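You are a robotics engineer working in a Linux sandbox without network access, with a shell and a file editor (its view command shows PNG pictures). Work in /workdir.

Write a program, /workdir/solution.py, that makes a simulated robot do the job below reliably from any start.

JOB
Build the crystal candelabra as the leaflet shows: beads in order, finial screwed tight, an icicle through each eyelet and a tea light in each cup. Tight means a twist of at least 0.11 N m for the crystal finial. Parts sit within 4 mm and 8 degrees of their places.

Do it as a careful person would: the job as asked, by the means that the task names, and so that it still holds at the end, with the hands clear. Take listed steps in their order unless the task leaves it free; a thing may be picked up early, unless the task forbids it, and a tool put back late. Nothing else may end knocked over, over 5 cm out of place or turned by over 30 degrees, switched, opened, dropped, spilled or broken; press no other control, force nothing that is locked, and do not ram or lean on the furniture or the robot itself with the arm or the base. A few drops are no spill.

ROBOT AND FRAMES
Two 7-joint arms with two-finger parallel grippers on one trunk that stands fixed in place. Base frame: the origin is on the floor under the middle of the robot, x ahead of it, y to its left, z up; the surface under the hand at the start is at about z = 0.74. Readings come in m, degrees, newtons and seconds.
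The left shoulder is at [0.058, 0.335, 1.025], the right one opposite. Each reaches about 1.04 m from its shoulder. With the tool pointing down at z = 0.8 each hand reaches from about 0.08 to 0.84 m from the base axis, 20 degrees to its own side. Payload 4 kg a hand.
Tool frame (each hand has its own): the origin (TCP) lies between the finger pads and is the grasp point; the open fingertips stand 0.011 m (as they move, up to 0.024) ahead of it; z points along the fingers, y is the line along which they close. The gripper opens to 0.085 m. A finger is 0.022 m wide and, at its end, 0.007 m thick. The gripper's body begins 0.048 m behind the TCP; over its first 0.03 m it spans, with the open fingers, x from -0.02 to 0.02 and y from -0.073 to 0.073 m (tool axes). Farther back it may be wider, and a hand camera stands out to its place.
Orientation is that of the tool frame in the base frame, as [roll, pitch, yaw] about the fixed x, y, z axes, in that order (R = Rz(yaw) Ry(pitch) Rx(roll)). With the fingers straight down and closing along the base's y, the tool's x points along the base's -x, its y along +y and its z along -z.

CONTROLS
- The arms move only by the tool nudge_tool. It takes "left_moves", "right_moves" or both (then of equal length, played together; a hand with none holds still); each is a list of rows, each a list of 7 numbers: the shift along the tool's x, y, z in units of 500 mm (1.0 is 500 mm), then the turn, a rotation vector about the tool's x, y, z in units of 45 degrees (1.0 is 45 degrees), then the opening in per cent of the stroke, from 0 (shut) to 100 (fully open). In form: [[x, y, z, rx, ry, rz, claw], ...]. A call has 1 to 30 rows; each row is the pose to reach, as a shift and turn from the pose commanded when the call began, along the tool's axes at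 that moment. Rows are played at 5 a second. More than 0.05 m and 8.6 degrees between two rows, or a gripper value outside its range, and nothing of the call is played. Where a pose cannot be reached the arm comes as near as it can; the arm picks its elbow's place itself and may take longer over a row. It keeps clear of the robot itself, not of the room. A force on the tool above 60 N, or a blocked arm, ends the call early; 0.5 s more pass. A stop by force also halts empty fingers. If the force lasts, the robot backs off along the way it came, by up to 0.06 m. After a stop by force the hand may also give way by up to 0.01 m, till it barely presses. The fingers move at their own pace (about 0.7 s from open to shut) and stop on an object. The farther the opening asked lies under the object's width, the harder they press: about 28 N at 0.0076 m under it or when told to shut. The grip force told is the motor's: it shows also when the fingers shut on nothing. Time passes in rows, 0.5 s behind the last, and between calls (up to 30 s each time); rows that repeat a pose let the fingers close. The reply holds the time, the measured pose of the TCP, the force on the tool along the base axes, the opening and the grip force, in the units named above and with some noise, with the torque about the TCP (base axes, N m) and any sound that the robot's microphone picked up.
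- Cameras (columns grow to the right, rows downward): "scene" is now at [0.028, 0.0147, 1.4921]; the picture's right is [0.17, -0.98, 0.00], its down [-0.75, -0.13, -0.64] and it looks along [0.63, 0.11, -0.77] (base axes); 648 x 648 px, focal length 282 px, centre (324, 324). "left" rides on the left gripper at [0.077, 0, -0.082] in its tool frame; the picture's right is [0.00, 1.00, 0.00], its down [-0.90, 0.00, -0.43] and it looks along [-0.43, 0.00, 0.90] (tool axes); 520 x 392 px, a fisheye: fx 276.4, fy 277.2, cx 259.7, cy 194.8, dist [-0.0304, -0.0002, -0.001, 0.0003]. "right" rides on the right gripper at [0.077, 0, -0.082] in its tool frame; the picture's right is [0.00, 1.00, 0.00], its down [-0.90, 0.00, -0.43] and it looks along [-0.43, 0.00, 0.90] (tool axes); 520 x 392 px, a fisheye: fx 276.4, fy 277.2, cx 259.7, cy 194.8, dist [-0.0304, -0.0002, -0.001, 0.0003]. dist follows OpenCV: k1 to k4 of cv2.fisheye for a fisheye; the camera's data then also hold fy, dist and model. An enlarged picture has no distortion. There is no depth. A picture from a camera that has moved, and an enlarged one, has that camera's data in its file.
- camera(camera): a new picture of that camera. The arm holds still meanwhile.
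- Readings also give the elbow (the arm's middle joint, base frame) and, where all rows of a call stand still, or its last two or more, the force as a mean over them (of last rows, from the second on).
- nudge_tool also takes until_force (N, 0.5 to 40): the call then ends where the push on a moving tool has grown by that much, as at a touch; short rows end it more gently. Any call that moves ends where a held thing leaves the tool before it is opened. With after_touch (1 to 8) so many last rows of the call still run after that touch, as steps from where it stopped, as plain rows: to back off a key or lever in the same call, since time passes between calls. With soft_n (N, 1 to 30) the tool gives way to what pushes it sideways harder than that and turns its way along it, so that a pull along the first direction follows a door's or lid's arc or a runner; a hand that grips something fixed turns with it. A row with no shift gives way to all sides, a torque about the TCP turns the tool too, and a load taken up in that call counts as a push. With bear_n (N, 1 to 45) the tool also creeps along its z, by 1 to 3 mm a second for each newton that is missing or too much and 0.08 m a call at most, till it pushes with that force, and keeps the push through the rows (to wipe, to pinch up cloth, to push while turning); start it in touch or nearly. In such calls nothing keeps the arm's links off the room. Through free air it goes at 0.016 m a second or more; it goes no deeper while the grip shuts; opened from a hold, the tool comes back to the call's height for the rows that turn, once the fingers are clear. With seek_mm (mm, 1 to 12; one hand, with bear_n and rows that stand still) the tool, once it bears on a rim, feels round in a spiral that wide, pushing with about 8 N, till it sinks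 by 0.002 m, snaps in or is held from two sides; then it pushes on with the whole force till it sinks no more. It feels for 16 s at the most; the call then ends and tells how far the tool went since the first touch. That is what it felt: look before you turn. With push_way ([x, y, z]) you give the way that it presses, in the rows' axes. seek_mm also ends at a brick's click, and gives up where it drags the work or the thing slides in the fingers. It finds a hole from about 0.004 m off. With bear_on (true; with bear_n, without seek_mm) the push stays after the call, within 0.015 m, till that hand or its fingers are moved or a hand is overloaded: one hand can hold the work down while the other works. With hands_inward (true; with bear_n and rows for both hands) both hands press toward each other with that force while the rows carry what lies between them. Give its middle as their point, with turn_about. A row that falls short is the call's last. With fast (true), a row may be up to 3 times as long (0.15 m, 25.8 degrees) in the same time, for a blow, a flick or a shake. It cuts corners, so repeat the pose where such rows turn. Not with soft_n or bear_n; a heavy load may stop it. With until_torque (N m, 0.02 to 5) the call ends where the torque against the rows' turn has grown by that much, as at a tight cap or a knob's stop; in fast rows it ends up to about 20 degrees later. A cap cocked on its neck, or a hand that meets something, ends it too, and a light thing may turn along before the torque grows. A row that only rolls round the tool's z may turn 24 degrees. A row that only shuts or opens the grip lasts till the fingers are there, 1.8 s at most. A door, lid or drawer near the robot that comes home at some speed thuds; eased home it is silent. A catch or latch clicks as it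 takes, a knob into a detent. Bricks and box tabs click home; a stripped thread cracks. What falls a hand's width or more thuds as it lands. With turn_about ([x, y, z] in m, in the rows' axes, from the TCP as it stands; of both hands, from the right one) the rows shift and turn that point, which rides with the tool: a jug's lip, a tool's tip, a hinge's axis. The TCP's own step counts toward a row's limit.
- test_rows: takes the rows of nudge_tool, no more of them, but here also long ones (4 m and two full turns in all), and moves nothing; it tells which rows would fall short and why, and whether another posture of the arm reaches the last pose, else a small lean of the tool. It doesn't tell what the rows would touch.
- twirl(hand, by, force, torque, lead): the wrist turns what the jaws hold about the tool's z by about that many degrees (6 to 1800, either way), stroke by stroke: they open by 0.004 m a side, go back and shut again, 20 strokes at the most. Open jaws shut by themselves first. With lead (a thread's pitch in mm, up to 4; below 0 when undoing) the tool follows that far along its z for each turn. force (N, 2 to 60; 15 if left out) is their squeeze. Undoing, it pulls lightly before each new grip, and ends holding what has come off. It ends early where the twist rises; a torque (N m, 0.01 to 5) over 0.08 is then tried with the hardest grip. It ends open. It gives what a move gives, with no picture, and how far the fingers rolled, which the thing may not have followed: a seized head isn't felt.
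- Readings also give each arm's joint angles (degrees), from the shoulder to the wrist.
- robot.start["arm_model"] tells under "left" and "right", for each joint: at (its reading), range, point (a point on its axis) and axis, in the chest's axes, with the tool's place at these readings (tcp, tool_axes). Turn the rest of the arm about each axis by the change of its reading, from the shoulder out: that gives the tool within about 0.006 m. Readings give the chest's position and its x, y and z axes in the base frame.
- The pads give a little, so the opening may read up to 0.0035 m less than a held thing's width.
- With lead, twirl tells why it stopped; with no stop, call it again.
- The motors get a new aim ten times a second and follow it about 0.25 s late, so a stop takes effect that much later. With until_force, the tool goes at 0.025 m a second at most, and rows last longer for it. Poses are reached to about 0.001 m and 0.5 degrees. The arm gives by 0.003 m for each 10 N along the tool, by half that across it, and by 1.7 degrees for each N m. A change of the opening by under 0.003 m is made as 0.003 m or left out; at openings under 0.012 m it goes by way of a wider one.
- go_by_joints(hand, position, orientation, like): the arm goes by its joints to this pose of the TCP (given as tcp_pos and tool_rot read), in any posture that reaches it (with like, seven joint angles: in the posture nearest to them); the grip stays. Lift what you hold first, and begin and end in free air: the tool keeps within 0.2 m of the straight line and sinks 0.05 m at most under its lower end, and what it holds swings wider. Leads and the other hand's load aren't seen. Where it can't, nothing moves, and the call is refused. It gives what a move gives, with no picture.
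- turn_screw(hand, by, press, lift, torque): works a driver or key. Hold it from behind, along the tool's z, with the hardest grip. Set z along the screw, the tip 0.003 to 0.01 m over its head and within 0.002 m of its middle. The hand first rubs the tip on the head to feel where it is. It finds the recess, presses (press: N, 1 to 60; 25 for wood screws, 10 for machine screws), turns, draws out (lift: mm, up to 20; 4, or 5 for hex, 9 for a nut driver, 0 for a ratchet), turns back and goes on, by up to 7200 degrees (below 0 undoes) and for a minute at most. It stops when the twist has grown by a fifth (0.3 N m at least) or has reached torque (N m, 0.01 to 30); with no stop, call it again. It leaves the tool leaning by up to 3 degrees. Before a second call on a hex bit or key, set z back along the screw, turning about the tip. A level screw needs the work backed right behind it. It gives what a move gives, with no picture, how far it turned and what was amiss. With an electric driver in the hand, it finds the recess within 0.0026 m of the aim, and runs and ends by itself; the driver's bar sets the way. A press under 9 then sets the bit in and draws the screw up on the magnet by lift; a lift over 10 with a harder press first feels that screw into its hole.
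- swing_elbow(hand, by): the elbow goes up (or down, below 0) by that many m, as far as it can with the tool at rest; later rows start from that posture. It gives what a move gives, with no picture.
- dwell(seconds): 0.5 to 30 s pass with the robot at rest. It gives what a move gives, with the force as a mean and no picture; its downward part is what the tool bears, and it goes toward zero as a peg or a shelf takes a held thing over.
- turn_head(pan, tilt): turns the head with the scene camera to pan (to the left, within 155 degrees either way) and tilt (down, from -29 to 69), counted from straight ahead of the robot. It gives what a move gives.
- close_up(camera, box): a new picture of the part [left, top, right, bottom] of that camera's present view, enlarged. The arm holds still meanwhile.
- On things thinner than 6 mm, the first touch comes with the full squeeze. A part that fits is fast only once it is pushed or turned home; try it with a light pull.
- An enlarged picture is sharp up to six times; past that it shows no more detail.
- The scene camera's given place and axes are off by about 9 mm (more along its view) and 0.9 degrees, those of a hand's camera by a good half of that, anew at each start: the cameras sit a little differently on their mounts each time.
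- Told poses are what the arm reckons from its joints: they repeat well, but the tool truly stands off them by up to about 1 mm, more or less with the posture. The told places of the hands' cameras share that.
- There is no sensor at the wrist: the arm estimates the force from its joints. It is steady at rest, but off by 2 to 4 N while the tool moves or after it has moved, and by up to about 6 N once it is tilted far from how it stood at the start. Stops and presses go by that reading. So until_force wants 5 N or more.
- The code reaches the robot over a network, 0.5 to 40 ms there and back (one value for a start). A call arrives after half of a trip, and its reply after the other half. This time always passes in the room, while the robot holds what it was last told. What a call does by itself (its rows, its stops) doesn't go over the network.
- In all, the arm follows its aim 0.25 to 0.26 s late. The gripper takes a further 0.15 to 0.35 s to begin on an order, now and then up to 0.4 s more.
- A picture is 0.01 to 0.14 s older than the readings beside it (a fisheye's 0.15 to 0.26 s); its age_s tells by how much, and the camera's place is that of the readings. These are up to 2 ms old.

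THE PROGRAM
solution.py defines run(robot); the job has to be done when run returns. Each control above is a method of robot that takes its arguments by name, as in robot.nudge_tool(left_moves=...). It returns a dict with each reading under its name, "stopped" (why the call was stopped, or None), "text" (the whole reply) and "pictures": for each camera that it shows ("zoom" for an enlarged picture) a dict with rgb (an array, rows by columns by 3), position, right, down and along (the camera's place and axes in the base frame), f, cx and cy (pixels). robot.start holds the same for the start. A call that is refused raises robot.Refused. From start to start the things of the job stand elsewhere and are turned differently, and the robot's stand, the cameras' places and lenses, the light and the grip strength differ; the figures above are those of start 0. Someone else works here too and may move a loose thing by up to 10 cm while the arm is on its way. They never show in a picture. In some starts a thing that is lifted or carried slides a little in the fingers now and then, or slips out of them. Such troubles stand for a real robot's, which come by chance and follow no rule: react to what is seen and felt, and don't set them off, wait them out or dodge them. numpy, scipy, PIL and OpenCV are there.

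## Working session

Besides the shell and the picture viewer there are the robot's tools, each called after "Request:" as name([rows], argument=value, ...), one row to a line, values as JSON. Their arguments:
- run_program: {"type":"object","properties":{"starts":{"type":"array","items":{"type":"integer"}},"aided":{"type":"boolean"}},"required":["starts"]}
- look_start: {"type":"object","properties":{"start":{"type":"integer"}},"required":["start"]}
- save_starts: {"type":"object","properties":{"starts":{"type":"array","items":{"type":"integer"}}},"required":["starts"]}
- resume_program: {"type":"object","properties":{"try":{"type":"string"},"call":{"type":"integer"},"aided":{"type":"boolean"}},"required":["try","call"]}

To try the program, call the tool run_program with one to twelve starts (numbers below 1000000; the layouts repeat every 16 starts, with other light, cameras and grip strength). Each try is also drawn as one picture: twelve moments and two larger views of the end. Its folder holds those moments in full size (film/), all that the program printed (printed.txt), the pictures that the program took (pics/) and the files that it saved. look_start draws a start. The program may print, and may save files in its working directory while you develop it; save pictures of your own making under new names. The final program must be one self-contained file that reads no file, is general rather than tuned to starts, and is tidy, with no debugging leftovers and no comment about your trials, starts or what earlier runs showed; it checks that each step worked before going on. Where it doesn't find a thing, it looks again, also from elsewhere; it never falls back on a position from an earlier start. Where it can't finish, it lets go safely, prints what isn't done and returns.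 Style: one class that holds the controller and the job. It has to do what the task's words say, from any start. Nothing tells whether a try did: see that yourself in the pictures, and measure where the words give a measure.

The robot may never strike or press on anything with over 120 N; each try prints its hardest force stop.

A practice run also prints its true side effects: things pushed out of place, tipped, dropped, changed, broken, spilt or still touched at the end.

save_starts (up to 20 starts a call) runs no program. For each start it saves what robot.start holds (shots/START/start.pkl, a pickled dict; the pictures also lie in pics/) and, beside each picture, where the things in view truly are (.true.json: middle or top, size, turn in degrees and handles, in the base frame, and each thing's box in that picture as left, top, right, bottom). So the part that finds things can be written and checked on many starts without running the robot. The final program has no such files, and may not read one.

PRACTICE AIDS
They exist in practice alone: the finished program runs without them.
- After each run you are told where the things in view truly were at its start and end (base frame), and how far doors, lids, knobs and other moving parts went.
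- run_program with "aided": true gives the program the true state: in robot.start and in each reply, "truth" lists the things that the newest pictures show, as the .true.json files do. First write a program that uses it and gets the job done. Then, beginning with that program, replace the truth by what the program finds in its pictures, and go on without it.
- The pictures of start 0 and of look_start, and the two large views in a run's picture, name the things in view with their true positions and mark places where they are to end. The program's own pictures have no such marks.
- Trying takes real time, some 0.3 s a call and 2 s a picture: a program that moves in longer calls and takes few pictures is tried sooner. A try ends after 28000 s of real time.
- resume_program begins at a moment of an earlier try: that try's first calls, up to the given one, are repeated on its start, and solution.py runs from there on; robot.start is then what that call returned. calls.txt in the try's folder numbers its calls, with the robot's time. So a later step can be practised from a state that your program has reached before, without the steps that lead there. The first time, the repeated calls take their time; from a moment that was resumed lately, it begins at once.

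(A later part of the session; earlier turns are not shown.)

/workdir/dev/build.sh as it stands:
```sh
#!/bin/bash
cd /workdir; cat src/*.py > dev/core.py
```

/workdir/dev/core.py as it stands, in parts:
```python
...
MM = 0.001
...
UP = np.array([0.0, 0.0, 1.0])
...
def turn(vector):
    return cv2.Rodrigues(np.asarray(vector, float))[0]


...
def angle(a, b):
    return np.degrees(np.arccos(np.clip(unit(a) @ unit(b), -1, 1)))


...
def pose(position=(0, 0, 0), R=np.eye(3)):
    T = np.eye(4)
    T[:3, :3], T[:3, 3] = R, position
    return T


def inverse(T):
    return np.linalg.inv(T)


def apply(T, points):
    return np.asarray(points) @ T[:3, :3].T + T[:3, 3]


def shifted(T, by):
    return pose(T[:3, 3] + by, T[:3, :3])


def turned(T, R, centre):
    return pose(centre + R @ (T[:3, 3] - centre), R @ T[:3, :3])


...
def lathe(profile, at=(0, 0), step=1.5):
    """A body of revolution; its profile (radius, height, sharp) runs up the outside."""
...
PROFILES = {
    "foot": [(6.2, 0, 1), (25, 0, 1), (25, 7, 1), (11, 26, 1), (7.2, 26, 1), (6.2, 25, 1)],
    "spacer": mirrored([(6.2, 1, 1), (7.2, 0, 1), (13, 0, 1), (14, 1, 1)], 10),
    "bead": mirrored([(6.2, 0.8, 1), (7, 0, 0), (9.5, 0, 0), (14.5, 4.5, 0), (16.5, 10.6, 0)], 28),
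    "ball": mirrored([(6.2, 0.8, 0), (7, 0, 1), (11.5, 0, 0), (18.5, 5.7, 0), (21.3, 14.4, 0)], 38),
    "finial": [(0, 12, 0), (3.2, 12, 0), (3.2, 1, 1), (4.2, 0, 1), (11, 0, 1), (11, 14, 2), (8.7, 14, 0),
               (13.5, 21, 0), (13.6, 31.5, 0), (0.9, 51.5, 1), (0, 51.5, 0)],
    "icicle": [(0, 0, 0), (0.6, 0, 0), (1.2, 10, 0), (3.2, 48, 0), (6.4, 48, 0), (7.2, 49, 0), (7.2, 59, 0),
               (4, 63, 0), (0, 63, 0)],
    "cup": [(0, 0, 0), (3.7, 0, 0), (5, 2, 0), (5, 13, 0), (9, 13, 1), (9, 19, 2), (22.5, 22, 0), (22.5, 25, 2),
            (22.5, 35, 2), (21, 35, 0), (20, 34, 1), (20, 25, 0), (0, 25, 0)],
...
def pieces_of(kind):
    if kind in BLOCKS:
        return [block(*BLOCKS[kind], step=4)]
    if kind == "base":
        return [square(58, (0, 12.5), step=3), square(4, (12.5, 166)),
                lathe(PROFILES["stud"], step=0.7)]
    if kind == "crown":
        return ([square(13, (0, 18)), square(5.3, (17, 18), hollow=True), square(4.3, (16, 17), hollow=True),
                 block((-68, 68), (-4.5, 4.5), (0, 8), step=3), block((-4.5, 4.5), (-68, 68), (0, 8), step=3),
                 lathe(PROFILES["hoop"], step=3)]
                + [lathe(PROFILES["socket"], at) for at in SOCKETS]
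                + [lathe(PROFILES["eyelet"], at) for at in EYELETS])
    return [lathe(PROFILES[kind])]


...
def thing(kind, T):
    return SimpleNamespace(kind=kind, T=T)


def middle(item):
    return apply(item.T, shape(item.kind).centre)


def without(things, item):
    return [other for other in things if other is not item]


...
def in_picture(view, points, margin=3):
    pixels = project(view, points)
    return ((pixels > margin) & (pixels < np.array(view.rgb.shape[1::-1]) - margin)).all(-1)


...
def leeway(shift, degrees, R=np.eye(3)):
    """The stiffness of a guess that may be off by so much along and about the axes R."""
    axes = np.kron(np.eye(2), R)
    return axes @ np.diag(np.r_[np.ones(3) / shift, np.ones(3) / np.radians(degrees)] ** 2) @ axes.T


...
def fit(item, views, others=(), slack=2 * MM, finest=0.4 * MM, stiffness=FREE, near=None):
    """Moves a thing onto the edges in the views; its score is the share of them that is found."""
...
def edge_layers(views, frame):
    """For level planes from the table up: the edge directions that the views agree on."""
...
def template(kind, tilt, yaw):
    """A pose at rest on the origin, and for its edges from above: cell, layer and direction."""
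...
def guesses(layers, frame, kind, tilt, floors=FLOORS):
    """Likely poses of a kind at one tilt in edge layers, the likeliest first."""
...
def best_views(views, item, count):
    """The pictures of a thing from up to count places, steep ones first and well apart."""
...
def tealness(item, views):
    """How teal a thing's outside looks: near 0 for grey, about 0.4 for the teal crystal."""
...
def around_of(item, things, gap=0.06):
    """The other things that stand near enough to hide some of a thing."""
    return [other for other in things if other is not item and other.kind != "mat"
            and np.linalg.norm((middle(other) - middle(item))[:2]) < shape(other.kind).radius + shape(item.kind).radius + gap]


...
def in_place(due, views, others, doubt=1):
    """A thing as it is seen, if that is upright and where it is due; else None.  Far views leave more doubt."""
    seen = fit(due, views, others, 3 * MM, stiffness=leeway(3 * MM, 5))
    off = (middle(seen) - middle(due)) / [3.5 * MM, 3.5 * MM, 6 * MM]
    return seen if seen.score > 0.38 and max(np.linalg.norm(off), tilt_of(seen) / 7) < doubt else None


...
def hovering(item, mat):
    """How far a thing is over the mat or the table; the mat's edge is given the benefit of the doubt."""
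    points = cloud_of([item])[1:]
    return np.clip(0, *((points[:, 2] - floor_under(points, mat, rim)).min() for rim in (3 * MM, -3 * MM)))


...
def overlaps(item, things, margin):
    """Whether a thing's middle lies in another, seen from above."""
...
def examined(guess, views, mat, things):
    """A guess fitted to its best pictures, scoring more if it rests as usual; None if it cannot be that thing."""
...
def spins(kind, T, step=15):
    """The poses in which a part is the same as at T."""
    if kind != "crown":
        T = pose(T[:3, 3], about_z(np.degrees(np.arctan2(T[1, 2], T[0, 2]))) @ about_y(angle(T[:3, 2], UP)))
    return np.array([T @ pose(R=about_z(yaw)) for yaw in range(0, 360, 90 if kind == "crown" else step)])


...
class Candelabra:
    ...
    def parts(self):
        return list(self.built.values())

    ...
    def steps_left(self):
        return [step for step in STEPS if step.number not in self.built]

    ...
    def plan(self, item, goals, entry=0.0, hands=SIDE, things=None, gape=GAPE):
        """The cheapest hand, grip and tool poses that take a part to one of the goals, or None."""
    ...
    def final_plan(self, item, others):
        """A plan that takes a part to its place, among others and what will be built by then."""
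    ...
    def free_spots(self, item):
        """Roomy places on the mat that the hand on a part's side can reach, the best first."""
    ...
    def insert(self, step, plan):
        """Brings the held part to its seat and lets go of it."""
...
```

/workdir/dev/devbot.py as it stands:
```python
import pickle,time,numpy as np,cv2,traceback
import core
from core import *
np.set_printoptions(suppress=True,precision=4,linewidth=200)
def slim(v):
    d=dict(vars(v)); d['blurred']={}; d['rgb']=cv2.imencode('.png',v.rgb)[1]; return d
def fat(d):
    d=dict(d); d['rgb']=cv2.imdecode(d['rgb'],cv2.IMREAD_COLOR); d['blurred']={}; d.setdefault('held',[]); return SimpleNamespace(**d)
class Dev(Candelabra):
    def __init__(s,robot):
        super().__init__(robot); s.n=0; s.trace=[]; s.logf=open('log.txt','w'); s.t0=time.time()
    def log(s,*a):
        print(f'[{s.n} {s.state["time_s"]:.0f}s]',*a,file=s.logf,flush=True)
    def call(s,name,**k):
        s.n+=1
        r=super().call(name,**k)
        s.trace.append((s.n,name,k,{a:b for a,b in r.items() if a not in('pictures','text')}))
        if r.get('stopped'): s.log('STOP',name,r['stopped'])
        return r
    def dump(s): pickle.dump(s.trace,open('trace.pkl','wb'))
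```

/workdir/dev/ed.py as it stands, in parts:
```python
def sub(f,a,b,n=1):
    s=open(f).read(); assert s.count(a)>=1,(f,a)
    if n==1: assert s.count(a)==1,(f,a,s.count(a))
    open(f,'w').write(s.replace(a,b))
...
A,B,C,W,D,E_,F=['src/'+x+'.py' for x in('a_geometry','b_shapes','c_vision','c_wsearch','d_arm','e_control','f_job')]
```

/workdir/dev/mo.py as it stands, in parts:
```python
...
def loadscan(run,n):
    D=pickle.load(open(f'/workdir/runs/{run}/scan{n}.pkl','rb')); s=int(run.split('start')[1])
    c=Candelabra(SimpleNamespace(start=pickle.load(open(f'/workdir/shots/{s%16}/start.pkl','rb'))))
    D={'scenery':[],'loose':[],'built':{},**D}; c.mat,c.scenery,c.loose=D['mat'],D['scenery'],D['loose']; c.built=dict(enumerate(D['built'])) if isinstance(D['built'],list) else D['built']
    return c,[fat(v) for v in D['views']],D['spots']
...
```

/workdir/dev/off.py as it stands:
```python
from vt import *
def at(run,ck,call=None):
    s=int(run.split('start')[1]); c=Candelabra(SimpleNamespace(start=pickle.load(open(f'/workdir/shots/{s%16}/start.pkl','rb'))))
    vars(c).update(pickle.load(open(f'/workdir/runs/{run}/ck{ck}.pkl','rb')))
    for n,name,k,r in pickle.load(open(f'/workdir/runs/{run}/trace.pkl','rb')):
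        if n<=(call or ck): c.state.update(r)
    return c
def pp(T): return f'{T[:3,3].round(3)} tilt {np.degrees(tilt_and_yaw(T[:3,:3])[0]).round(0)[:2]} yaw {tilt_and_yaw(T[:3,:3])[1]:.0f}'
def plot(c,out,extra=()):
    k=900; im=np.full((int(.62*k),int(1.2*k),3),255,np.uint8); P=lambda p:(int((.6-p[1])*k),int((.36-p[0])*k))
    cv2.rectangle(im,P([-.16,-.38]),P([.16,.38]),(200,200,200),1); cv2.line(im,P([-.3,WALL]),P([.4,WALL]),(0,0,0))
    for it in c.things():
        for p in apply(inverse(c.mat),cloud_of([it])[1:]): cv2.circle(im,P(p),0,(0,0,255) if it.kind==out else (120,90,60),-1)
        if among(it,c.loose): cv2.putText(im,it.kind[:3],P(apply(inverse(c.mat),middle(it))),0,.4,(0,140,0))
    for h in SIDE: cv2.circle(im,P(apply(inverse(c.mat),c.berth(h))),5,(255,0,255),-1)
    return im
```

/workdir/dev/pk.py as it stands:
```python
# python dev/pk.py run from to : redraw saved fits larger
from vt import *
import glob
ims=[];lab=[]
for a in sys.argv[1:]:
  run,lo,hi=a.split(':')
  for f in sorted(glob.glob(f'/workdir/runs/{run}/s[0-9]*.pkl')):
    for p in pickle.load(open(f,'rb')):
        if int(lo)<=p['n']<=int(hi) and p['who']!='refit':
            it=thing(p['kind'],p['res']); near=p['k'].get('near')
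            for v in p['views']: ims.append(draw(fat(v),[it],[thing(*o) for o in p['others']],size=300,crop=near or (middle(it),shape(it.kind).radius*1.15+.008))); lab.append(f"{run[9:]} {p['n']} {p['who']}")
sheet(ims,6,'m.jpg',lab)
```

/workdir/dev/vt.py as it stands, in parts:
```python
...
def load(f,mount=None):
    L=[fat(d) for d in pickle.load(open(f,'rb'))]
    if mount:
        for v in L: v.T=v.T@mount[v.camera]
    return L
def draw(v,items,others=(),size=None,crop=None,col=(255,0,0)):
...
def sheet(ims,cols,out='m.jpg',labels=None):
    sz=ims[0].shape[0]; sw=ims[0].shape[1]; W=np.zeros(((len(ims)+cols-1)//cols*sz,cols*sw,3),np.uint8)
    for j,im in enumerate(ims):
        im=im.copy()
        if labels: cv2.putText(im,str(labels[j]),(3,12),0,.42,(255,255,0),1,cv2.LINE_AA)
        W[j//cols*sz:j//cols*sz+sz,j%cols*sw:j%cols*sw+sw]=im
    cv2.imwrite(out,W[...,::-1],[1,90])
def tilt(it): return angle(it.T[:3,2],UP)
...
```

View /workdir/m.jpg

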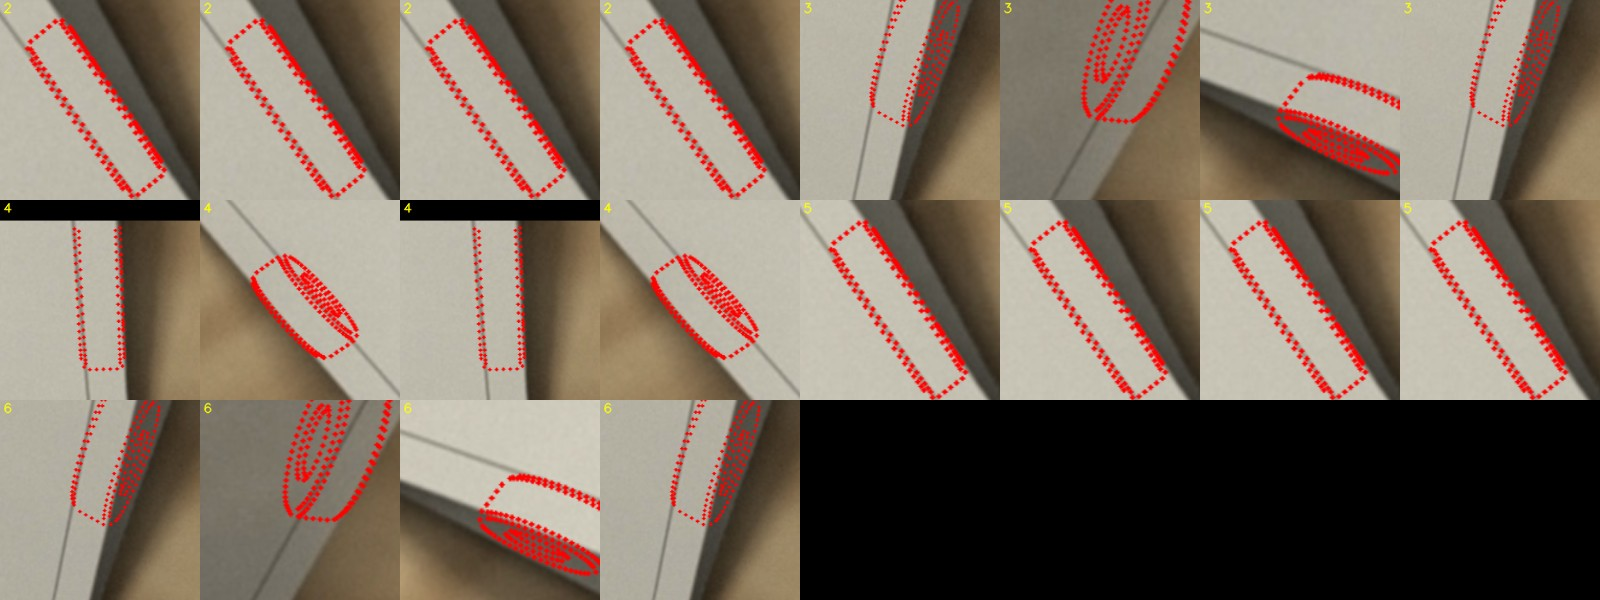

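```bash
cd /workdir && cat > dev/t1.py <<'E'
from mo import *
w=pickle.load(open('/tmp/w_022_start42_3.pkl','rb')); P=np.array([.614,-.102,.761]); sp=thing('spacer',pose(P-UP*.005))
print([(i.kind,np.round((middle(i)-P)*1e3)) for i in around_of(sp,w['loose']+w['scenery'],.03)])
ims=[];lab=[]
for n in (2,3,4):
    c,V,X=loadscan('022_start42',n)
    seen=best_views(V,sp,4); L=edge_layers(V,w['mat'])
    G=guesses(L,w['mat'],'spacer',90); d=[np.linalg.norm((middle(g)-P)[:2]) for g in G]; k=int(np.argmin(d))
    e=examined(G[k],V,w['mat'],[])
    R=[examined(thing('spacer',shifted(template('spacer',90,y)[0],[*P[:2],MAT_TOP])),V,w['mat'],[]) for y in range(0,180,15)]; r=max(R,key=lambda r:r.score if r else 0)
    print(n,r and round(r.score,2),tilt(r),'teal',round(tealness(sp,seen),2),'rank',k,round(d[k]*1e3,1),e and round(e.score,2), 'free rank',sum(not overlaps(g,w['loose']+w['scenery']+list(w['built'].values()),2*MM) for g in G[:k]),overlaps(r,w['loose']+w['scenery'],2*MM))
    seen=[v for v in seen if in_picture(v,middle(sp),40)][:4]
    for j,v in enumerate((seen*4)[:4]): ims.append(draw(v,[r]*(j%2),size=200,crop=(middle(sp),.04))); lab.append(n)
sheet(ims,6,'m.jpg',lab)
E
python dev/t1.py
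```

```text
[('cup rack', array([-107.,   48.,   -3.]))]
2 0.53 94.72622669688292 teal -0.02 rank 34 2.0 0.52 free rank 27 False
3 0.56 88.62831078381534 teal -0.02 rank 21 3.4 0.56 free rank 17 False
4 0.53 95.30942864925602 teal -0.02 rank 26 2.0 0.53 free rank 20 False
```

View /workdir/m.jpg

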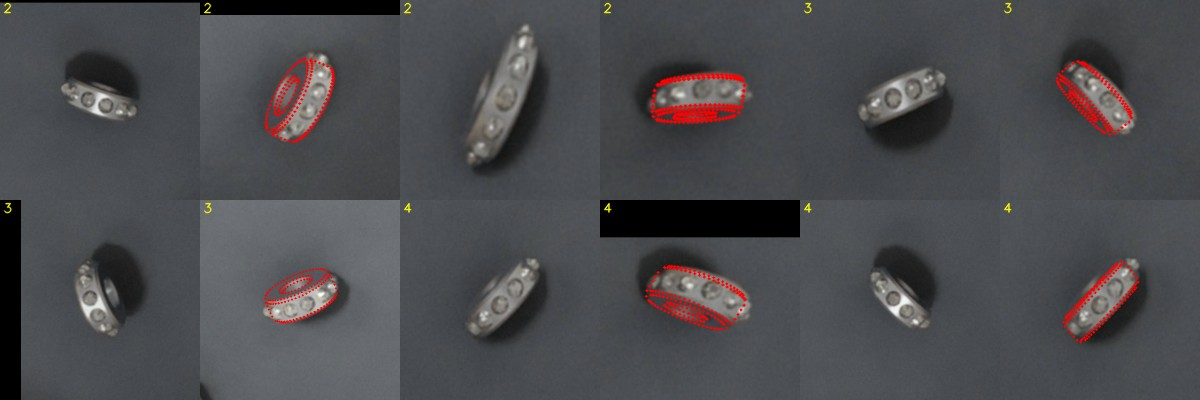

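```bash
cd /workdir && cat > dev/t2.py <<'E'
from vt import *
import glob,collections
pos=collections.defaultdict(list); neg=collections.defaultdict(list)
for run in sys.argv[1:]:
  P=[p for f in sorted(glob.glob(f'runs/{run}/s[0-9]*.pkl')) for p in pickle.load(open(f,'rb'))]
  cks=sorted(int(os.path.basename(f)[2:-4]) for f in glob.glob(f'runs/{run}/ck*.pkl'))
  for p in P:
    if p['who'] not in('in_place','find_seat') or p['n']<=cks[0]: continue
    ck=pickle.load(open(f'runs/{run}/ck{max(k for k in cks if k<p["n"])}.pkl','rb')); left=[s for s in STEPS if s.number not in ck['built']]
    if not left: continue
    st=left[0]; V=[fat(v) for v in p['views']]; others=[thing(*o) for o in p['others']]
    if p['who']=='in_place':
        if p['kind']!=st.kind: continue
        due=thing(p['kind'],p['item']); r=fit(due,V,others,3*MM,stiffness=leeway(3*MM,5)); pos[st.kind].append(round(r.score*100))
        if st.number>=FINIAL: continue
        others.append(due); nx=STEPS[st.number]; due=thing(nx.kind,due.T@inverse(st.T)@nx.T)
    elif st.number>=FINIAL:
        others.append(thing(p['kind'],p['res'])); due=thing(st.kind,p['res']@st.T)
    else: continue
    r=fit(due,V,others,3*MM,stiffness=leeway(3*MM,5)); neg[due.kind].append((round(r.score*100),r.count,bool(in_place(due,V,others))))
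for k in pos: print(k,'pos',sorted(pos[k])[:6],'neg',sorted(neg[k])[-5:],len(neg[k]))
E
python dev/t2.py 021_start19 021_start21 021_start22 021_start24 019_start12 > o1.txt & python dev/t2.py 021_start26 021_start29 019_start14 019_start15 019_start3 > o2.txt; wait; cat o1.txt o2.txt
```

```text
foot pos [55, 58, 62, 76] neg [] 0
bead pos [57, 64, 68, 68, 70, 71] neg [(14, 160, False), (24, 194, False), (24, 200, False), (25, 194, False), (25, 206, False)] 8
spacer pos [58, 62, 66, 66, 67, 68] neg [(23, 315, False), (37, 299, False), (39, 307, True), (41, 296, True), (43, 300, False)] 8
ball pos [53, 54, 55, 66] neg [(8, 228, False), (12, 227, False), (16, 235, False), (16, 248, False)] 4
crown pos [55, 57, 59, 63] neg [(12, 403, False), (13, 397, False), (13, 399, False), (15, 334, False)] 4
finial pos [54, 64, 64, 66] neg [(18, 276, False), (20, 208, False), (20, 253, False), (21, 212, False), (21, 249, False)] 12
icicle pos [55, 56, 56, 58, 59, 60] neg [(55, 34, True), (55, 76, False), (56, 45, True), (56, 77, False), (61, 36, True)] 20
cup pos [66, 70, 70, 71, 71, 72] neg [(17, 562, False), (17, 605, False), (18, 536, False), (18, 559, False), (20, 535, False)] 20
light pos [63, 68, 70, 71, 74, 75] neg [(37, 358, False), (37, 374, False), (38, 415, False), (40, 360, False), (43, 333, False)] 20
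foot pos [54, 57] neg [] 0
bead pos [68, 69, 72, 74] neg [(12, 154, False), (14, 153, False), (27, 186, False), (31, 194, False)] 4
spacer pos [55, 57, 71, 71] neg [(19, 321, False), (21, 346, False), (37, 295, False), (38, 291, True)] 4
ball pos [67, 70] neg [(12, 210, False), (14, 226, False)] 2
crown pos [50, 62] neg [(12, 396, False), (12, 419, False)] 2
finial pos [54, 63] neg [(17, 296, False), (19, 261, False), (19, 312, False), (20, 219, False), (20, 246, False)] 8
icicle pos [50, 52, 54, 59, 64, 64] neg [(45, 81, False), (46, 86, False), (48, 47, True), (50, 44, True), (50, 60, True)] 17
cup pos [62, 66, 67, 69, 73, 75] neg [(18, 600, False), (19, 618, False), (19, 694, False), (21, 688, False), (23, 543, False)] 16
light pos [81, 86, 87, 88, 89, 90] neg [(36, 357, False), (40, 336, False), (41, 368, False), (41, 406, False), (42, 377, False)] 14
```

```bash
cd /workdir && sed -i 's/pos\[st.kind\].append(round(r.score\*100))/pos[st.kind].append(round(tealness(due,V)*100))/; s/neg\[due.kind\].append(.*/neg[due.kind].append(round(tealness(due,V)*100))/; s/^for k in pos/for k in ["icicle","bead"]/' dev/t2.py; python dev/t2.py 021_start19 021_start21 021_start22 021_start24 019_start12 > o1.txt & python dev/t2.py 021_start26 021_start29 019_start14 019_start15 019_start3 022_start32 022_start41 022_start43 022_start33 > o2.txt; wait; cat o1.txt o2.txt; for s in 33 41 43 32; do echo == $s; sed -n '/UPSET icicle/,$p' runs/022_start$s/log.txt | grep -v "refit\|slid\|measured" | sed 's/ world.*\(icicle[^a-z]*@[0-9]*\).*missing/ \1/; s/ world.*missing//; s/  */ /g' | grep -v "fit take\|find_seat" | cut -c1-110 | head -$((s==43?75:14)); done
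```

```text
icicle pos [46, 46, 52, 53, 54, 54] neg [1, 3, 4, 5, 6] 20
bead pos [0, 10, 12, 39, 39, 52] neg [-5, -4, -3, 0, 0] 8
icicle pos [-1, -1, -1, 46, 51, 52] neg [0, 0, 1, 4, 5] 33
bead pos [-2, -1, 0, 3, 5, 38] neg [-3, -1, 0, 0, 4] 12
== 33
[674 928s] UPSET icicle 62
[674 928s] take icicle [0.6 0.052 0.788] tilt 0 aside left 12 3.0
[679 938s] fit measure icicle 0.70 n60 d[-0. -0.8 0.7] w[ 0. 0. -0.]
[685 951s] took pitch 12 lift 0 lean 12,50 drop 0 w 0.0155 F 42.8
[688 957s] fit check_grip icicle 0.69 n32 d[ 0.2 -0.3 0. ] w[ 0.7 -0.5 0.2]
[690 961s] lower left -0.1 off [ 0.2 -0. ] [2.2, -0.3, 2.8]
[692 965s] UPSET done
[796 1020s] icicle[0.634, 0.209]@83 {}
[796 1020s] STEP 9 icicle real 2735 cpu 75
[796 1020s] take icicle [0.683 0.046 0.788] tilt 0 seat right 12 1.7
[801 1038s] fit measure icicle 0.61 n60 d[ 0.2 -0.4 0.8] w[ 0. -0. -0.]
[807 1051s] took pitch 12 lift 0 lean 12,12 drop 0 w 0.0158 F 26.1
[813 1057s] fit check_grip icicle 0.75 n63 d[0.5 0.4 0.1] w[ 0. 1.9 -0. ]
[815 1062s] lower left 0.0 off [0.1 0.6] [-0.4, -1.9, 2.7]
== 41
[611 826s] UPSET icicle 62
[611 826s] take icicle [0.583 0.053 0.788] tilt 0 aside left -36 3.1
[616 835s] fit measure icicle 0.67 n88 d[-0.5 -0.1 -0. ] w[-0. 0. 4.7]
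[622 848s] took pitch -24 lift 0 lean 24,38 drop 0 w 0.0159 F 15.5
[625 852s] fit check_grip icicle 0.74 n84 d[ 0.6 -0.1 0.3] w[ 0. 1.5 -0. ]
[627 856s] lower left -0.4 off [-0.7 0.1] [-1.6, -2.6, 1.0]
[629 859s] UPSET done
[738 923s] icicle[0.629, 0.205]@84 {}
[738 923s] STEP 9 icicle real 2367 cpu 76
[738 923s] take icicle [0.667 0.042 0.788] tilt 0 seat right 12 1.2
[743 939s] fit measure icicle 0.64 n66 d[-1.1 0. 0.1] w[-0. -0. 1.6]
[749 952s] took pitch 12 lift 0 lean 12,12 drop 0 w 0.0153 F 17.0
[755 958s] fit check_grip icicle 0.59 n33 d[ 0.5 -0. 0.1] w[0.1 0.4 0. ]
[757 964s] lower left 0.8 off [0.9 0.2] [-0.1, -3.3, 4.4]
== 43
[635 846s] UPSET icicle 62
[635 846s] take icicle [0.442 0.154 0.788] tilt 0 aside left -36 3.1
[640 855s] fit measure icicle 0.65 n92 d[ 0.1 -0.3 0.4] w[-0. 0. -3.5]
[646 868s] took pitch -36 lift 0 lean 36,26 drop 0 w 0.016 F 21.5
[649 872s] fit check_grip icicle 0.74 n87 d[0.3 0.2 0.2] w[-0. 0.5 0. ]
[651 876s] lower left -0.7 off [0.5 0.1] [-0.9, -1.1, 3.0]
[653 879s] UPSET done
[763 944s] icicle[0.577, 0.258]@81 {}
[763 944s] STEP 9 icicle real 2548 cpu 102
[763 944s] take icicle [0.568 0.147 0.788] tilt 0 seat left 0 0.5
[768 965s] fit measure icicle 0.60 n60 d[ 0.2 -0. 0.4] w[ 0. 0. -0.]
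[774 978s] took pitch 0 lift 0 lean 0,0 drop 0 w 0.0156 F 17.9
[780 983s] fit check_grip icicle 0.77 n74 d[0.2 0.2 0.2] w[-0.4 0.1 -0. ]
[782 988s] lower left -0.4 off [-0.1 -0.1] [-0.2, -0.8, 1.4]
[788 995s] fit in_place icicle 0.66 n140 d[ 0.3 -0. 0.9] w[-0.6 0.3 0.2]
[788 995s] STEP 10 icicle real 2629 cpu 103
[788 995s] take icicle [0.526 0.15 0.788] tilt 0 seat left 0 0.4
[792 999s] fit measure icicle 0.65 n76 d[ 0.4 -0.3 0.8] w[ 0. -0. 3.3]
[798 1011s] took pitch 0 lift 0 lean 0,0 drop 0 w 0.0156 F 18.7
[804 1017s] fit check_grip icicle 0.67 n77 d[ 0.4 -0.2 0.2] w[-0.1 0.5 -0. ]
[806 1023s] STOP nudge_tool stopped in row 19 (left hand): the force on the tool changed by as much as was ask
[806 1023s] lower left -0.1 off [0.2 0.1] [0.2, -0.2, 1.2]
[812 1030s] fit in_place icicle 0.61 n117 d[ 0.6 -0.5 0.9] w[-1. 1.1 -0.4]
[812 1030s] STEP 11 icicle real 2700 cpu 104
[812 1030s] take icicle [0.484 0.152 0.788] tilt 0 seat left 0 0.3
[816 1034s] fit measure icicle 0.69 n74 d[-0.1 -0.5 0.3] w[ 0. 0. -1.]
[822 1046s] took pitch 0 lift 0 lean 0,0 drop 0 w 0.016 F 20.1
[828 1054s] fit check_grip icicle 0.61 n87 d[0.8 0.5 0.2] w[-0.2 2. -0. ]
[830 1059s] lower left -0.2 off [ 0.1 -0.2] [0.3, -0.5, 0.9]
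[836 1066s] fit in_place icicle 0.64 n162 d[0.7 0.7 0.5] w[ 0.5 -0.2 -0. ]
[836 1066s] STEP 12 icicle real 2774 cpu 106
[836 1066s] take icicle [0.577 0.258 0.753] tilt 81 aside left -75 1.7
[840 1073s] fit measure icicle 0.60 n197 d[0.8 0. 2.8] w[ 2.1 -1.2 -0.2]
[846 1083s] took pitch -75 lift -3.5 lean 9,6 drop 0 w 0.0152 F 19.2
[849 1087s] fit check_grip icicle 0.62 n85 d[0.4 0.2 0.4] w[ 0.1 2. -0.5]
[851 1091s] STOP nudge_tool stopped in row 11 (left hand): the force on the tool changed by as much as was ask
[851 1091s] lower left 0.4 off [ 0.3 -0.3] [0.0, 0.8, 2.5]
[853 1095s] take icicle [0.576 0.258 0.754] tilt 81 seat right -45 4.4
[861 1108s] fit measure icicle 0.67 n163 d[-0.1 -1.5 -0.4] w[ 4.5 1.6 -0.7]
[861 1108s] took None
[861 1108s] take icicle [0.575 0.257 0.754] tilt 85 aside left 75 2.4
[869 1124s] fit measure icicle 0.59 n211 d[-0.4 0.8 1. ] w[-3.1 -2. 0.1]
[875 1135s] took pitch 75 lift 0 lean 7,10 drop 0 w 0.0152 F 20.5
[878 1142s] fit check_grip icicle 0.64 n67 d[-0.1 -0.1 0. ] w[0. 0.4 0.2]
[880 1146s] STOP nudge_tool stopped in row 11 (left hand): the force on the tool changed by as much as was ask
[880 1146s] lower left 1.8 off [-0.2 -0.5] [0.6, 0.8, 0.8]
[882 1149s] take icicle [0.575 0.258 0.754] tilt 85 seat left -45 6.1
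[887 1158s] fit measure icicle 0.63 n204 d[-2. -1.8 -1.1] w[-0.8 -2.1 -0.4]
[893 1169s] took pitch -45 lift -9 lean 39,45 drop 9 w 0.0148 F 20.3
[900 1180s] fit check_grip icicle 0.58 n84 d[ 0.2 0.4 -0.5] w[-0.2 1. 0.2]
[902 1181s] fit check_grip icicle 0.72 n85 d[ 0.5 0.5 -0. ] w[-0. 0.6 0. ]
[904 1184s] STOP nudge_tool stopped in row 8 (left hand): the force on the tool changed by as much as was aske
[904 1184s] lower left 34.4 off [0.5 0.3] [1.9, -1.2, -1.9]
[911 1190s] fit check_grip icicle 0.70 n90 d[ 0.2 -0.3 -0.3] w[-0. 0.3 0. ]
[913 1191s] fit check_grip icicle 0.71 n89 d[ 0.1 -0. 0. ] w[ 0. 2.5 -0. ]
[915 1196s] STOP nudge_tool stopped in row 15 (left hand): the force on the tool changed by as much as was ask
[915 1196s] lower left 6.4 off [ 0.4 -1.8] [3.5, -4.0, -4.3]
[922 1202s] fit check_grip icicle 0.28 n97 d[ 0.2 -1.3 0.2] w[ 0.6 0.7 -0.8]
[924 1203s] fit check_grip icicle 0.51 n91 d[0.2 0.4 0.1] w[-1. 0.1 1. ]
[926 1208s] STOP nudge_tool stopped in row 14 (left hand): the force on the tool changed by as much as was ask
[926 1208s] lower left 11.6 off [ 1.1 -2.3] [2.9, -2.2, -5.1]
[933 1214s] fit check_grip icicle 0.58 n91 d[0.4 0.7 0.3] w[-1.3 0.9 1.4]
[935 1219s] STOP nudge_tool stopped in row 17 (left hand): the force on the tool changed by as much as was ask
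[935 1219s] lower left 1.4 off [ 1.6 -1.8] [3.9, -2.9, -2.4]
[936 1221s] HEARD thud
[941 1226s] fit in_place icicle 0.13 n109 d[ 0.4 -1.3 -2.7] w[ 0.9 -0.8 0. ]
[941 1226s] PRINT Looking again: the icicle is not in its place
[1048 1281s] {'icicle': 1}
[1048 1281s] STEP 12 icicle real 3238 cpu 130
[1054 1307s] fit in_place icicle 0.13 n126 d[-1.4 1.6 -1.2] w[ 3.4 5.3 -0.1]
[1054 1307s] PRINT Looking again: no icicle was found
[1164 1368s] {'icicle': 1}
[1164 1368s] STEP 12 icicle real 3387 cpu 144
[1170 1389s] fit in_place icicle 0.18 n139 d[3.3 0.9 0.9] w[-1.4 -2.2 -0.2]
[1170 1389s] PRINT Looking again: no icicle was found
== 32
[976 1237s] UPSET icicle 62
[976 1237s] take icicle [0.555 0.175 0.788] tilt 0 aside left 12 3.3
[984 1256s] fit measure icicle 0.71 n60 d[-0.2 -0.7 0.8] w[-0. -0. 0.]
[990 1269s] took pitch 12 lift 0 lean 12,50 drop 0 w 0.0156 F 38.0
[993 1274s] fit check_grip icicle 0.82 n48 d[0.3 0.3 0.1] w[-0.2 0.6 -0. ]
[995 1278s] lower left -1.1 off [-0.2 0.1] [-1.3, 1.1, 0.8]
[997 1281s] UPSET done
[1089 1333s] icicle[0.543, 0.334]@83 {}
[1089 1333s] STEP 9 icicle real 3348 cpu 142
[1089 1333s] take icicle [0.639 0.178 0.788] tilt 0 seat left 0 0.5
[1094 1350s] fit measure icicle 0.63 n74 d[0. 0.1 0.1] w[ 0. -0. 0.7]
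[1100 1363s] took pitch 0 lift 0 lean 0,0 drop 0 w 0.0152 F 37.6
[1106 1367s] fit check_grip icicle 0.62 n69 d[-0.1 0.5 -0.1] w[ 0.2 0. -0. ]
[1108 1373s] lower left 0.5 off [ 0.5 -0.7] [-1.3, 0.9, 2.7]
```

```bash
cd /workdir && python dev/pk.py 022_start43:840:849 022_start43:887:941
```

```text
(no output)
```

View /workdir/m.jpg

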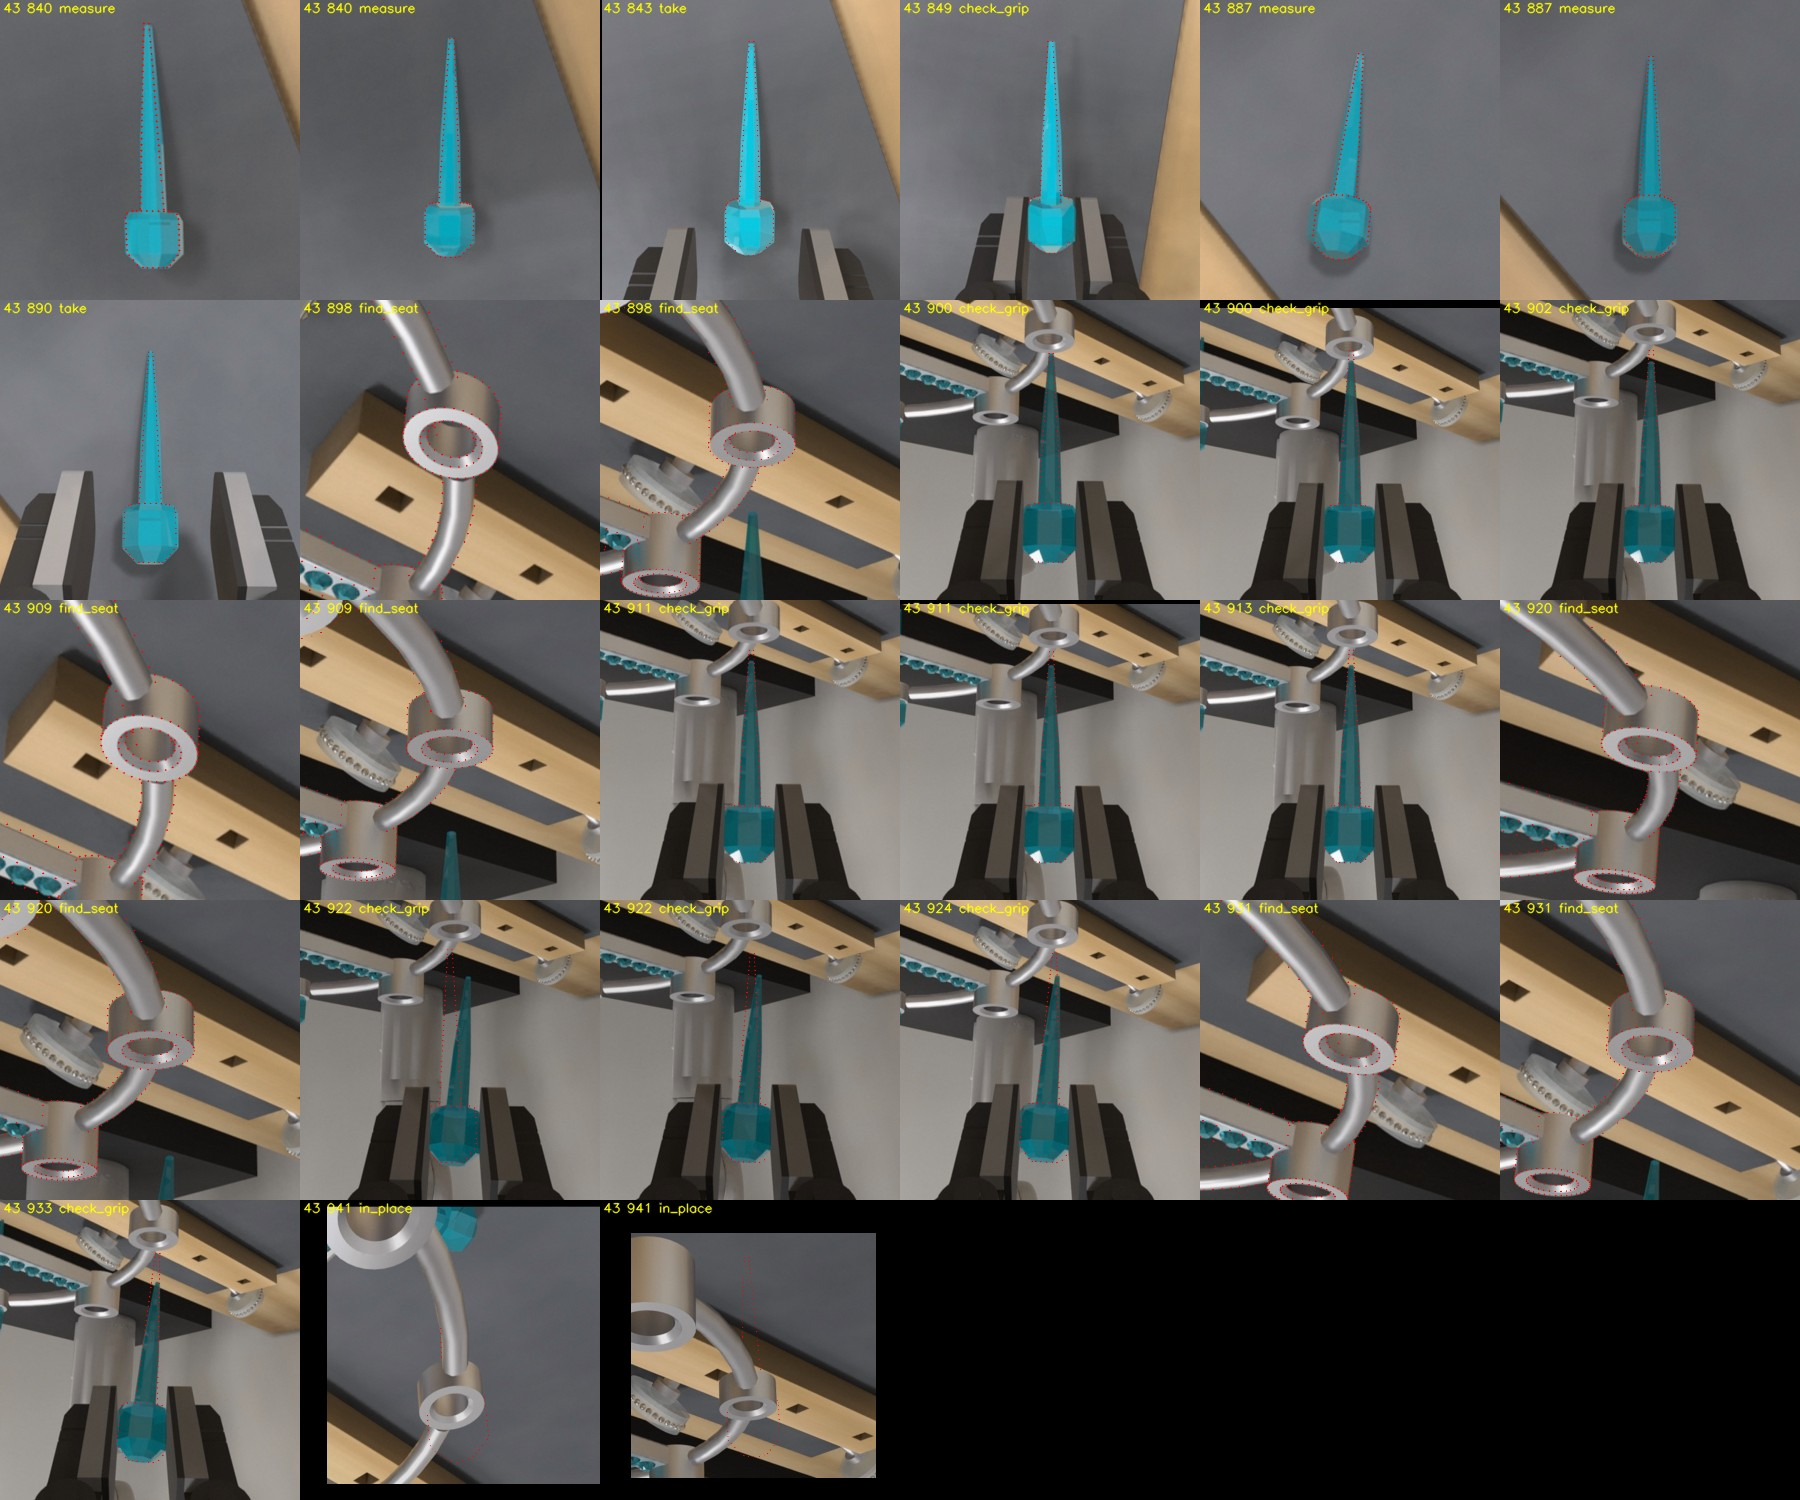

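```bash
cd /workdir && cat dev/ed.py; cat > dev/t3.py <<'E'
from off import *
import glob
for run in ['022_start33','022_start41','022_start32']:
    ck=max(int(os.path.basename(f)[2:-4]) for f in glob.glob(f'runs/{run}/ck*.pkl')); c=at(run,ck); c.tried=[]; c.failures=Counter()
    it=[i for i in c.loose if i.kind=='icicle'][0]; st=c.steps_left()[0]; print(run,ck,st.number,middle(it).round(3),round(tilt(it)),'hover',hovering(it,c.mat),'base',middle(c.built[0]).round(2))
    rack=[s for s in c.scenery if s.kind=='icicle rack'][0]; G=np.concatenate([spins('icicle',rack.T@pose(np.array([x,0,8])*MM)) for x in(-63,-21,21,63)])
    f=lambda p:p and (p.hand[0],p.grip.pitch,p.grip.lift,round(float(p.cost),1))
    print(' rack',f(c.plan(it,G,.048)),'eye',f(c.final_plan(it,without(c.scenery+c.loose,it))))
    for spot in islice(c.free_spots(it),3):
        A=[];B=[]
        for yaw in range(0,360,45):
            laid=thing('icicle',shifted(template('icicle',83,yaw)[0],spot)); O=without(c.scenery+c.loose,it)
            A.append(f(c.final_plan(laid,O))); B.append(f(c.plan(laid,G,.048,things=O+c.parts())))
        print('  ',spot.round(2),[a for a in A if a],'|',[b[3] for b in B if b])
E
python dev/t3.py
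```

```text
def sub(f,a,b,n=1):
    s=open(f).read(); assert s.count(a)>=1,(f,a)
    if n==1: assert s.count(a)==1,(f,a,s.count(a))
    open(f,'w').write(s.replace(a,b))
def between(f,a,b,new):
    s=open(f).read(); i=s.index(a); j=s.index(b,i) if b else len(s); open(f,'w').write(s[:i]+new+s[j:])
A,B,C,W,D,E_,F=['src/'+x+'.py' for x in('a_geometry','b_shapes','c_vision','c_wsearch','d_arm','e_control','f_job')]
022_start33 1173 12 [0.634 0.209 0.753] 83 hover 0.0 base [ 0.62 -0.06  0.84]
 rack ('l', -45, -9, 5.2) eye None
   [0.63 0.21 0.75] [] | [4.7, 6.5, 6.4, 4.8, 5.1]
   [0.67 0.25 0.75] [] | [4.7, 6.0, 6.3, 4.7, 4.9]
   [0.61 0.25 0.75] [] | [6.3, 4.8, 6.6, 5.3, 4.6]
022_start41 1114 12 [0.63  0.204 0.754] 85 hover 0.0 base [ 0.6  -0.06  0.84]
 rack ('l', -45, -13, 5.5) eye None
   [0.63 0.21 0.75] [] | [4.8, 5.7, 6.5, 4.8, 5.1]
   [0.67 0.17 0.75] [] | [4.7, 5.9, 5.7]
   [0.68 0.23 0.75] [] | [4.7, 6.3, 5.9, 4.5, 5.5]
022_start32 1541 12 [0.499 0.299 0.753] 83 hover 0.0 base [0.59 0.06 0.84]
 rack ('l', -45, -11, 5.9) eye ('r', -45, -11, 5.5)
   [0.5  0.3  0.75] [('r', -45, -11, 5.5)] | [6.4, 5.4, 5.1, 5.3, 5.1, 5.9]
   [0.54 0.33 0.75] [] | [7.3, 5.4, 4.8, 5.2, 5.1, 5.3, 5.5]
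   [0.47 0.34 0.75] [] | [6.1, 5.4, 5.2, 5.3, 5.7, 5.7, 5.9]
```

```bash
cd /workdir && cp -r src /tmp/src_before && python - <<'E'
import sys; sys.path.insert(0,'dev')
from ed import *
sub(B,'''    "icicle": [(0, 0, 0), (0.6, 0, 0), (1.2, 10, 0),''','''    "icicle": [(0, 0, 0), (0.75, 0, 0), (1.3, 10, 0),''')
sub(B,'''    "cup": [(0, 0, 0), (3.7''','''    "tip": [(0, 0, 0), (0.81, 0, 0), (0.81, 0.5, 0), (0, 0.5, 0)],
    "cup": [(0, 0, 0), (3.7''')
sub(B,'''    return [lathe(PROFILES[kind])]''','''    return [lathe(PROFILES[kind])] + [lathe(PROFILES["tip"], step=0.2)] * (kind == "icicle")''')
E
bash dev/build.sh; cat > dev/t4.py <<'E'
from vt import *
import glob
ims=[];lab=[]
for run in sys.argv[1:]:
  for p in [p for f in sorted(glob.glob(f'runs/{run}/s[0-9]*.pkl')) for p in pickle.load(open(f,'rb'))]:
    if p['who']=='check_grip' and p['kind']=='icicle' and not p['a']:
        v=fat(p['views'][0]); it=thing('icicle',p['item']); T=min((h for h,_ in v.hands),key=lambda h:np.linalg.norm(h[:3,3]-middle(it)))
        tipv=lambda r:(T[:3,:3].T@(r.T[:3,3]-it.T[:3,3])*1e3).round(1)
        a=fit(it,[v],stiffness=leeway(MM,[1,4,1],T[:3,:3])); band=apply(it.T,UP*.054)
        B=[fit(thing('icicle',turned(it.T,turn(T[:3,1]*np.radians(d)),band)),[v],(),4*MM,stiffness=leeway([4*MM,MM,5*MM],[1,15,1],T[:3,:3])) for d in(0,-12,12)]; b=max(B,key=lambda r:r.score)
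        print(run[9:],p['n'],round(angle(it.T[:3,2],-T[:3,2])),'old',tipv(thing('',p['res'])),f'new {a.score:.2f}',a.count,tipv(a),f'slid {b.score:.2f}',tipv(b),'*'*int(b.score>a.score+.08))
        r=b if b.score>a.score+.08 else a; ims.append(draw(v,[r],size=160,crop=(r.T[:3,3],.008))); lab.append(f'{run[9:]} {p["n"]}')
sheet(ims,10,'m.jpg',lab)
E
python dev/t4.py 022_start43 021_start19 021_start21 021_start29 | sed 's/  */ /g'
```

```text
43 649 36 old [0.5 0.2 0.1] new 0.69 110 [-0.4 0.2 0.6] slid 0.69 [-0.6 0.2 1.2] 
43 780 0 old [0.2 0.4 0.2] new 0.72 98 [-0.4 0.4 0.1] slid 0.71 [-1. 0.4 1.2] 
43 804 0 old [ 0.6 -0.2 0.2] new 0.61 98 [-0.2 -0.2 0.1] slid 0.61 [-1. -0.2 1.5] 
43 828 0 old [1.9 0.6 0.2] new 0.56 107 [1.1 0.7 0. ] slid 0.59 [ 2.1 0.6 -1.7] 
43 849 75 old [ 0.6 -0.1 -0.7] new 0.60 108 [ 0.5 0.3 -1.1] slid 0.64 [ 3.2 0.2 -15.4] 
43 878 75 old [-0. -0.2 0.2] new 0.59 95 [-0.2 0.1 -0.1] slid 0.59 [-2. 0.1 1.3] 
43 900 45 old [ 0.6 0.6 -0.9] new 0.62 106 [-1.1 0.6 0.5] slid 0.64 [ 8.8 0.5 -10.2] 
43 902 50 old [ 0.7 0.5 -0.3] new 0.59 110 [ 1.5 0.5 -1.1] slid 0.66 [ 6.2 0.5 -7.1] 
43 911 51 old [ 0.3 -0.3 -0.5] new 0.65 108 [-3. -0.2 2.5] slid 0.67 [-3.4 -0.2 3.3] 
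43 913 49 old [ 1. -0.1 -1.1] new 0.61 110 [ 0.6 -0.1 -0.7] slid 0.64 [ 5. -0.1 -5.9] 
43 922 52 old [ 0.5 -1.9 -0.1] new 0.30 114 [-2.1 -1.1 1.6] slid 0.38 [ 7.9 1.6 -11.4] 
43 924 47 old [0.2 1.2 0.1] new 0.41 112 [ 0.5 0.4 -0.2] slid 0.59 [ 6. 1.8 -7.4] *
43 933 47 old [ 0.7 1.7 -0.1] new 0.55 114 [-0.9 1.6 1.3] slid 0.62 [ 5.1 1.7 -6.3] 
19 683 12 old [ 0.2 -0.1 -0. ] new 0.62 44 [-0.3 -0. -0.2] slid 0.64 [ 0.3 0. -1.2] 
19 707 0 old [ 1.5 -0.2 0.1] new 0.59 97 [-0.1 -0.2 -0. ] slid 0.52 [-5.2 0.8 -1.4] 
19 735 12 old [ 0.3 0.2 -0. ] new 0.79 37 [ 0.2 0.2 -0.1] slid 0.82 [ 0.9 0.2 -1.3] 
19 761 24 old [0.1 0. 0. ] new 0.77 34 [ 0.3 0.3 -0. ] slid 0.85 [ 1.9 0.4 -2.6] *
21 527 12 old [ 0.8 -0.1 0.2] new 0.43 73 [-0.6 -0.1 -0.3] slid 0.45 [ 0.3 -0.1 -1.7] 
21 552 0 old [-0.5 0.4 0.2] new 0.65 96 [-0.4 0.3 0.3] slid 0.58 [-6.4 0.1 1.3] 
21 677 0 old [0.8 0.3 0.2] new 0.67 101 [-0. 0.4 -0. ] slid 0.67 [ 0.5 0.4 -0.8] 
21 701 24 old [ 0.8 -0.3 0.4] new 0.66 109 [ 0.3 -0.4 0.5] slid 0.72 [-1.5 -0.3 2.7] 
29 534 12 old [-0.3 -0.6 -0.2] new 0.53 51 [-0. -0.8 -0.1] slid 0.54 [-6.7 0.4 -1.3] 
29 558 0 old [-0.1 -0.2 0.1] new 0.61 97 [-0.4 -0.1 0.1] slid 0.60 [-2.3 -0.2 -0.1] 
29 582 12 old [1.1 0.2 0.2] new 0.63 58 [-0.1 0.3 -0.2] slid 0.71 [-0.2 1. -3.1] *
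29 610 12 old [-0. -0.1 -0. ] new 0.74 37 [ 0.3 -0.7 0.1] slid 0.75 [ 0.7 -0.6 -0.8] 
```

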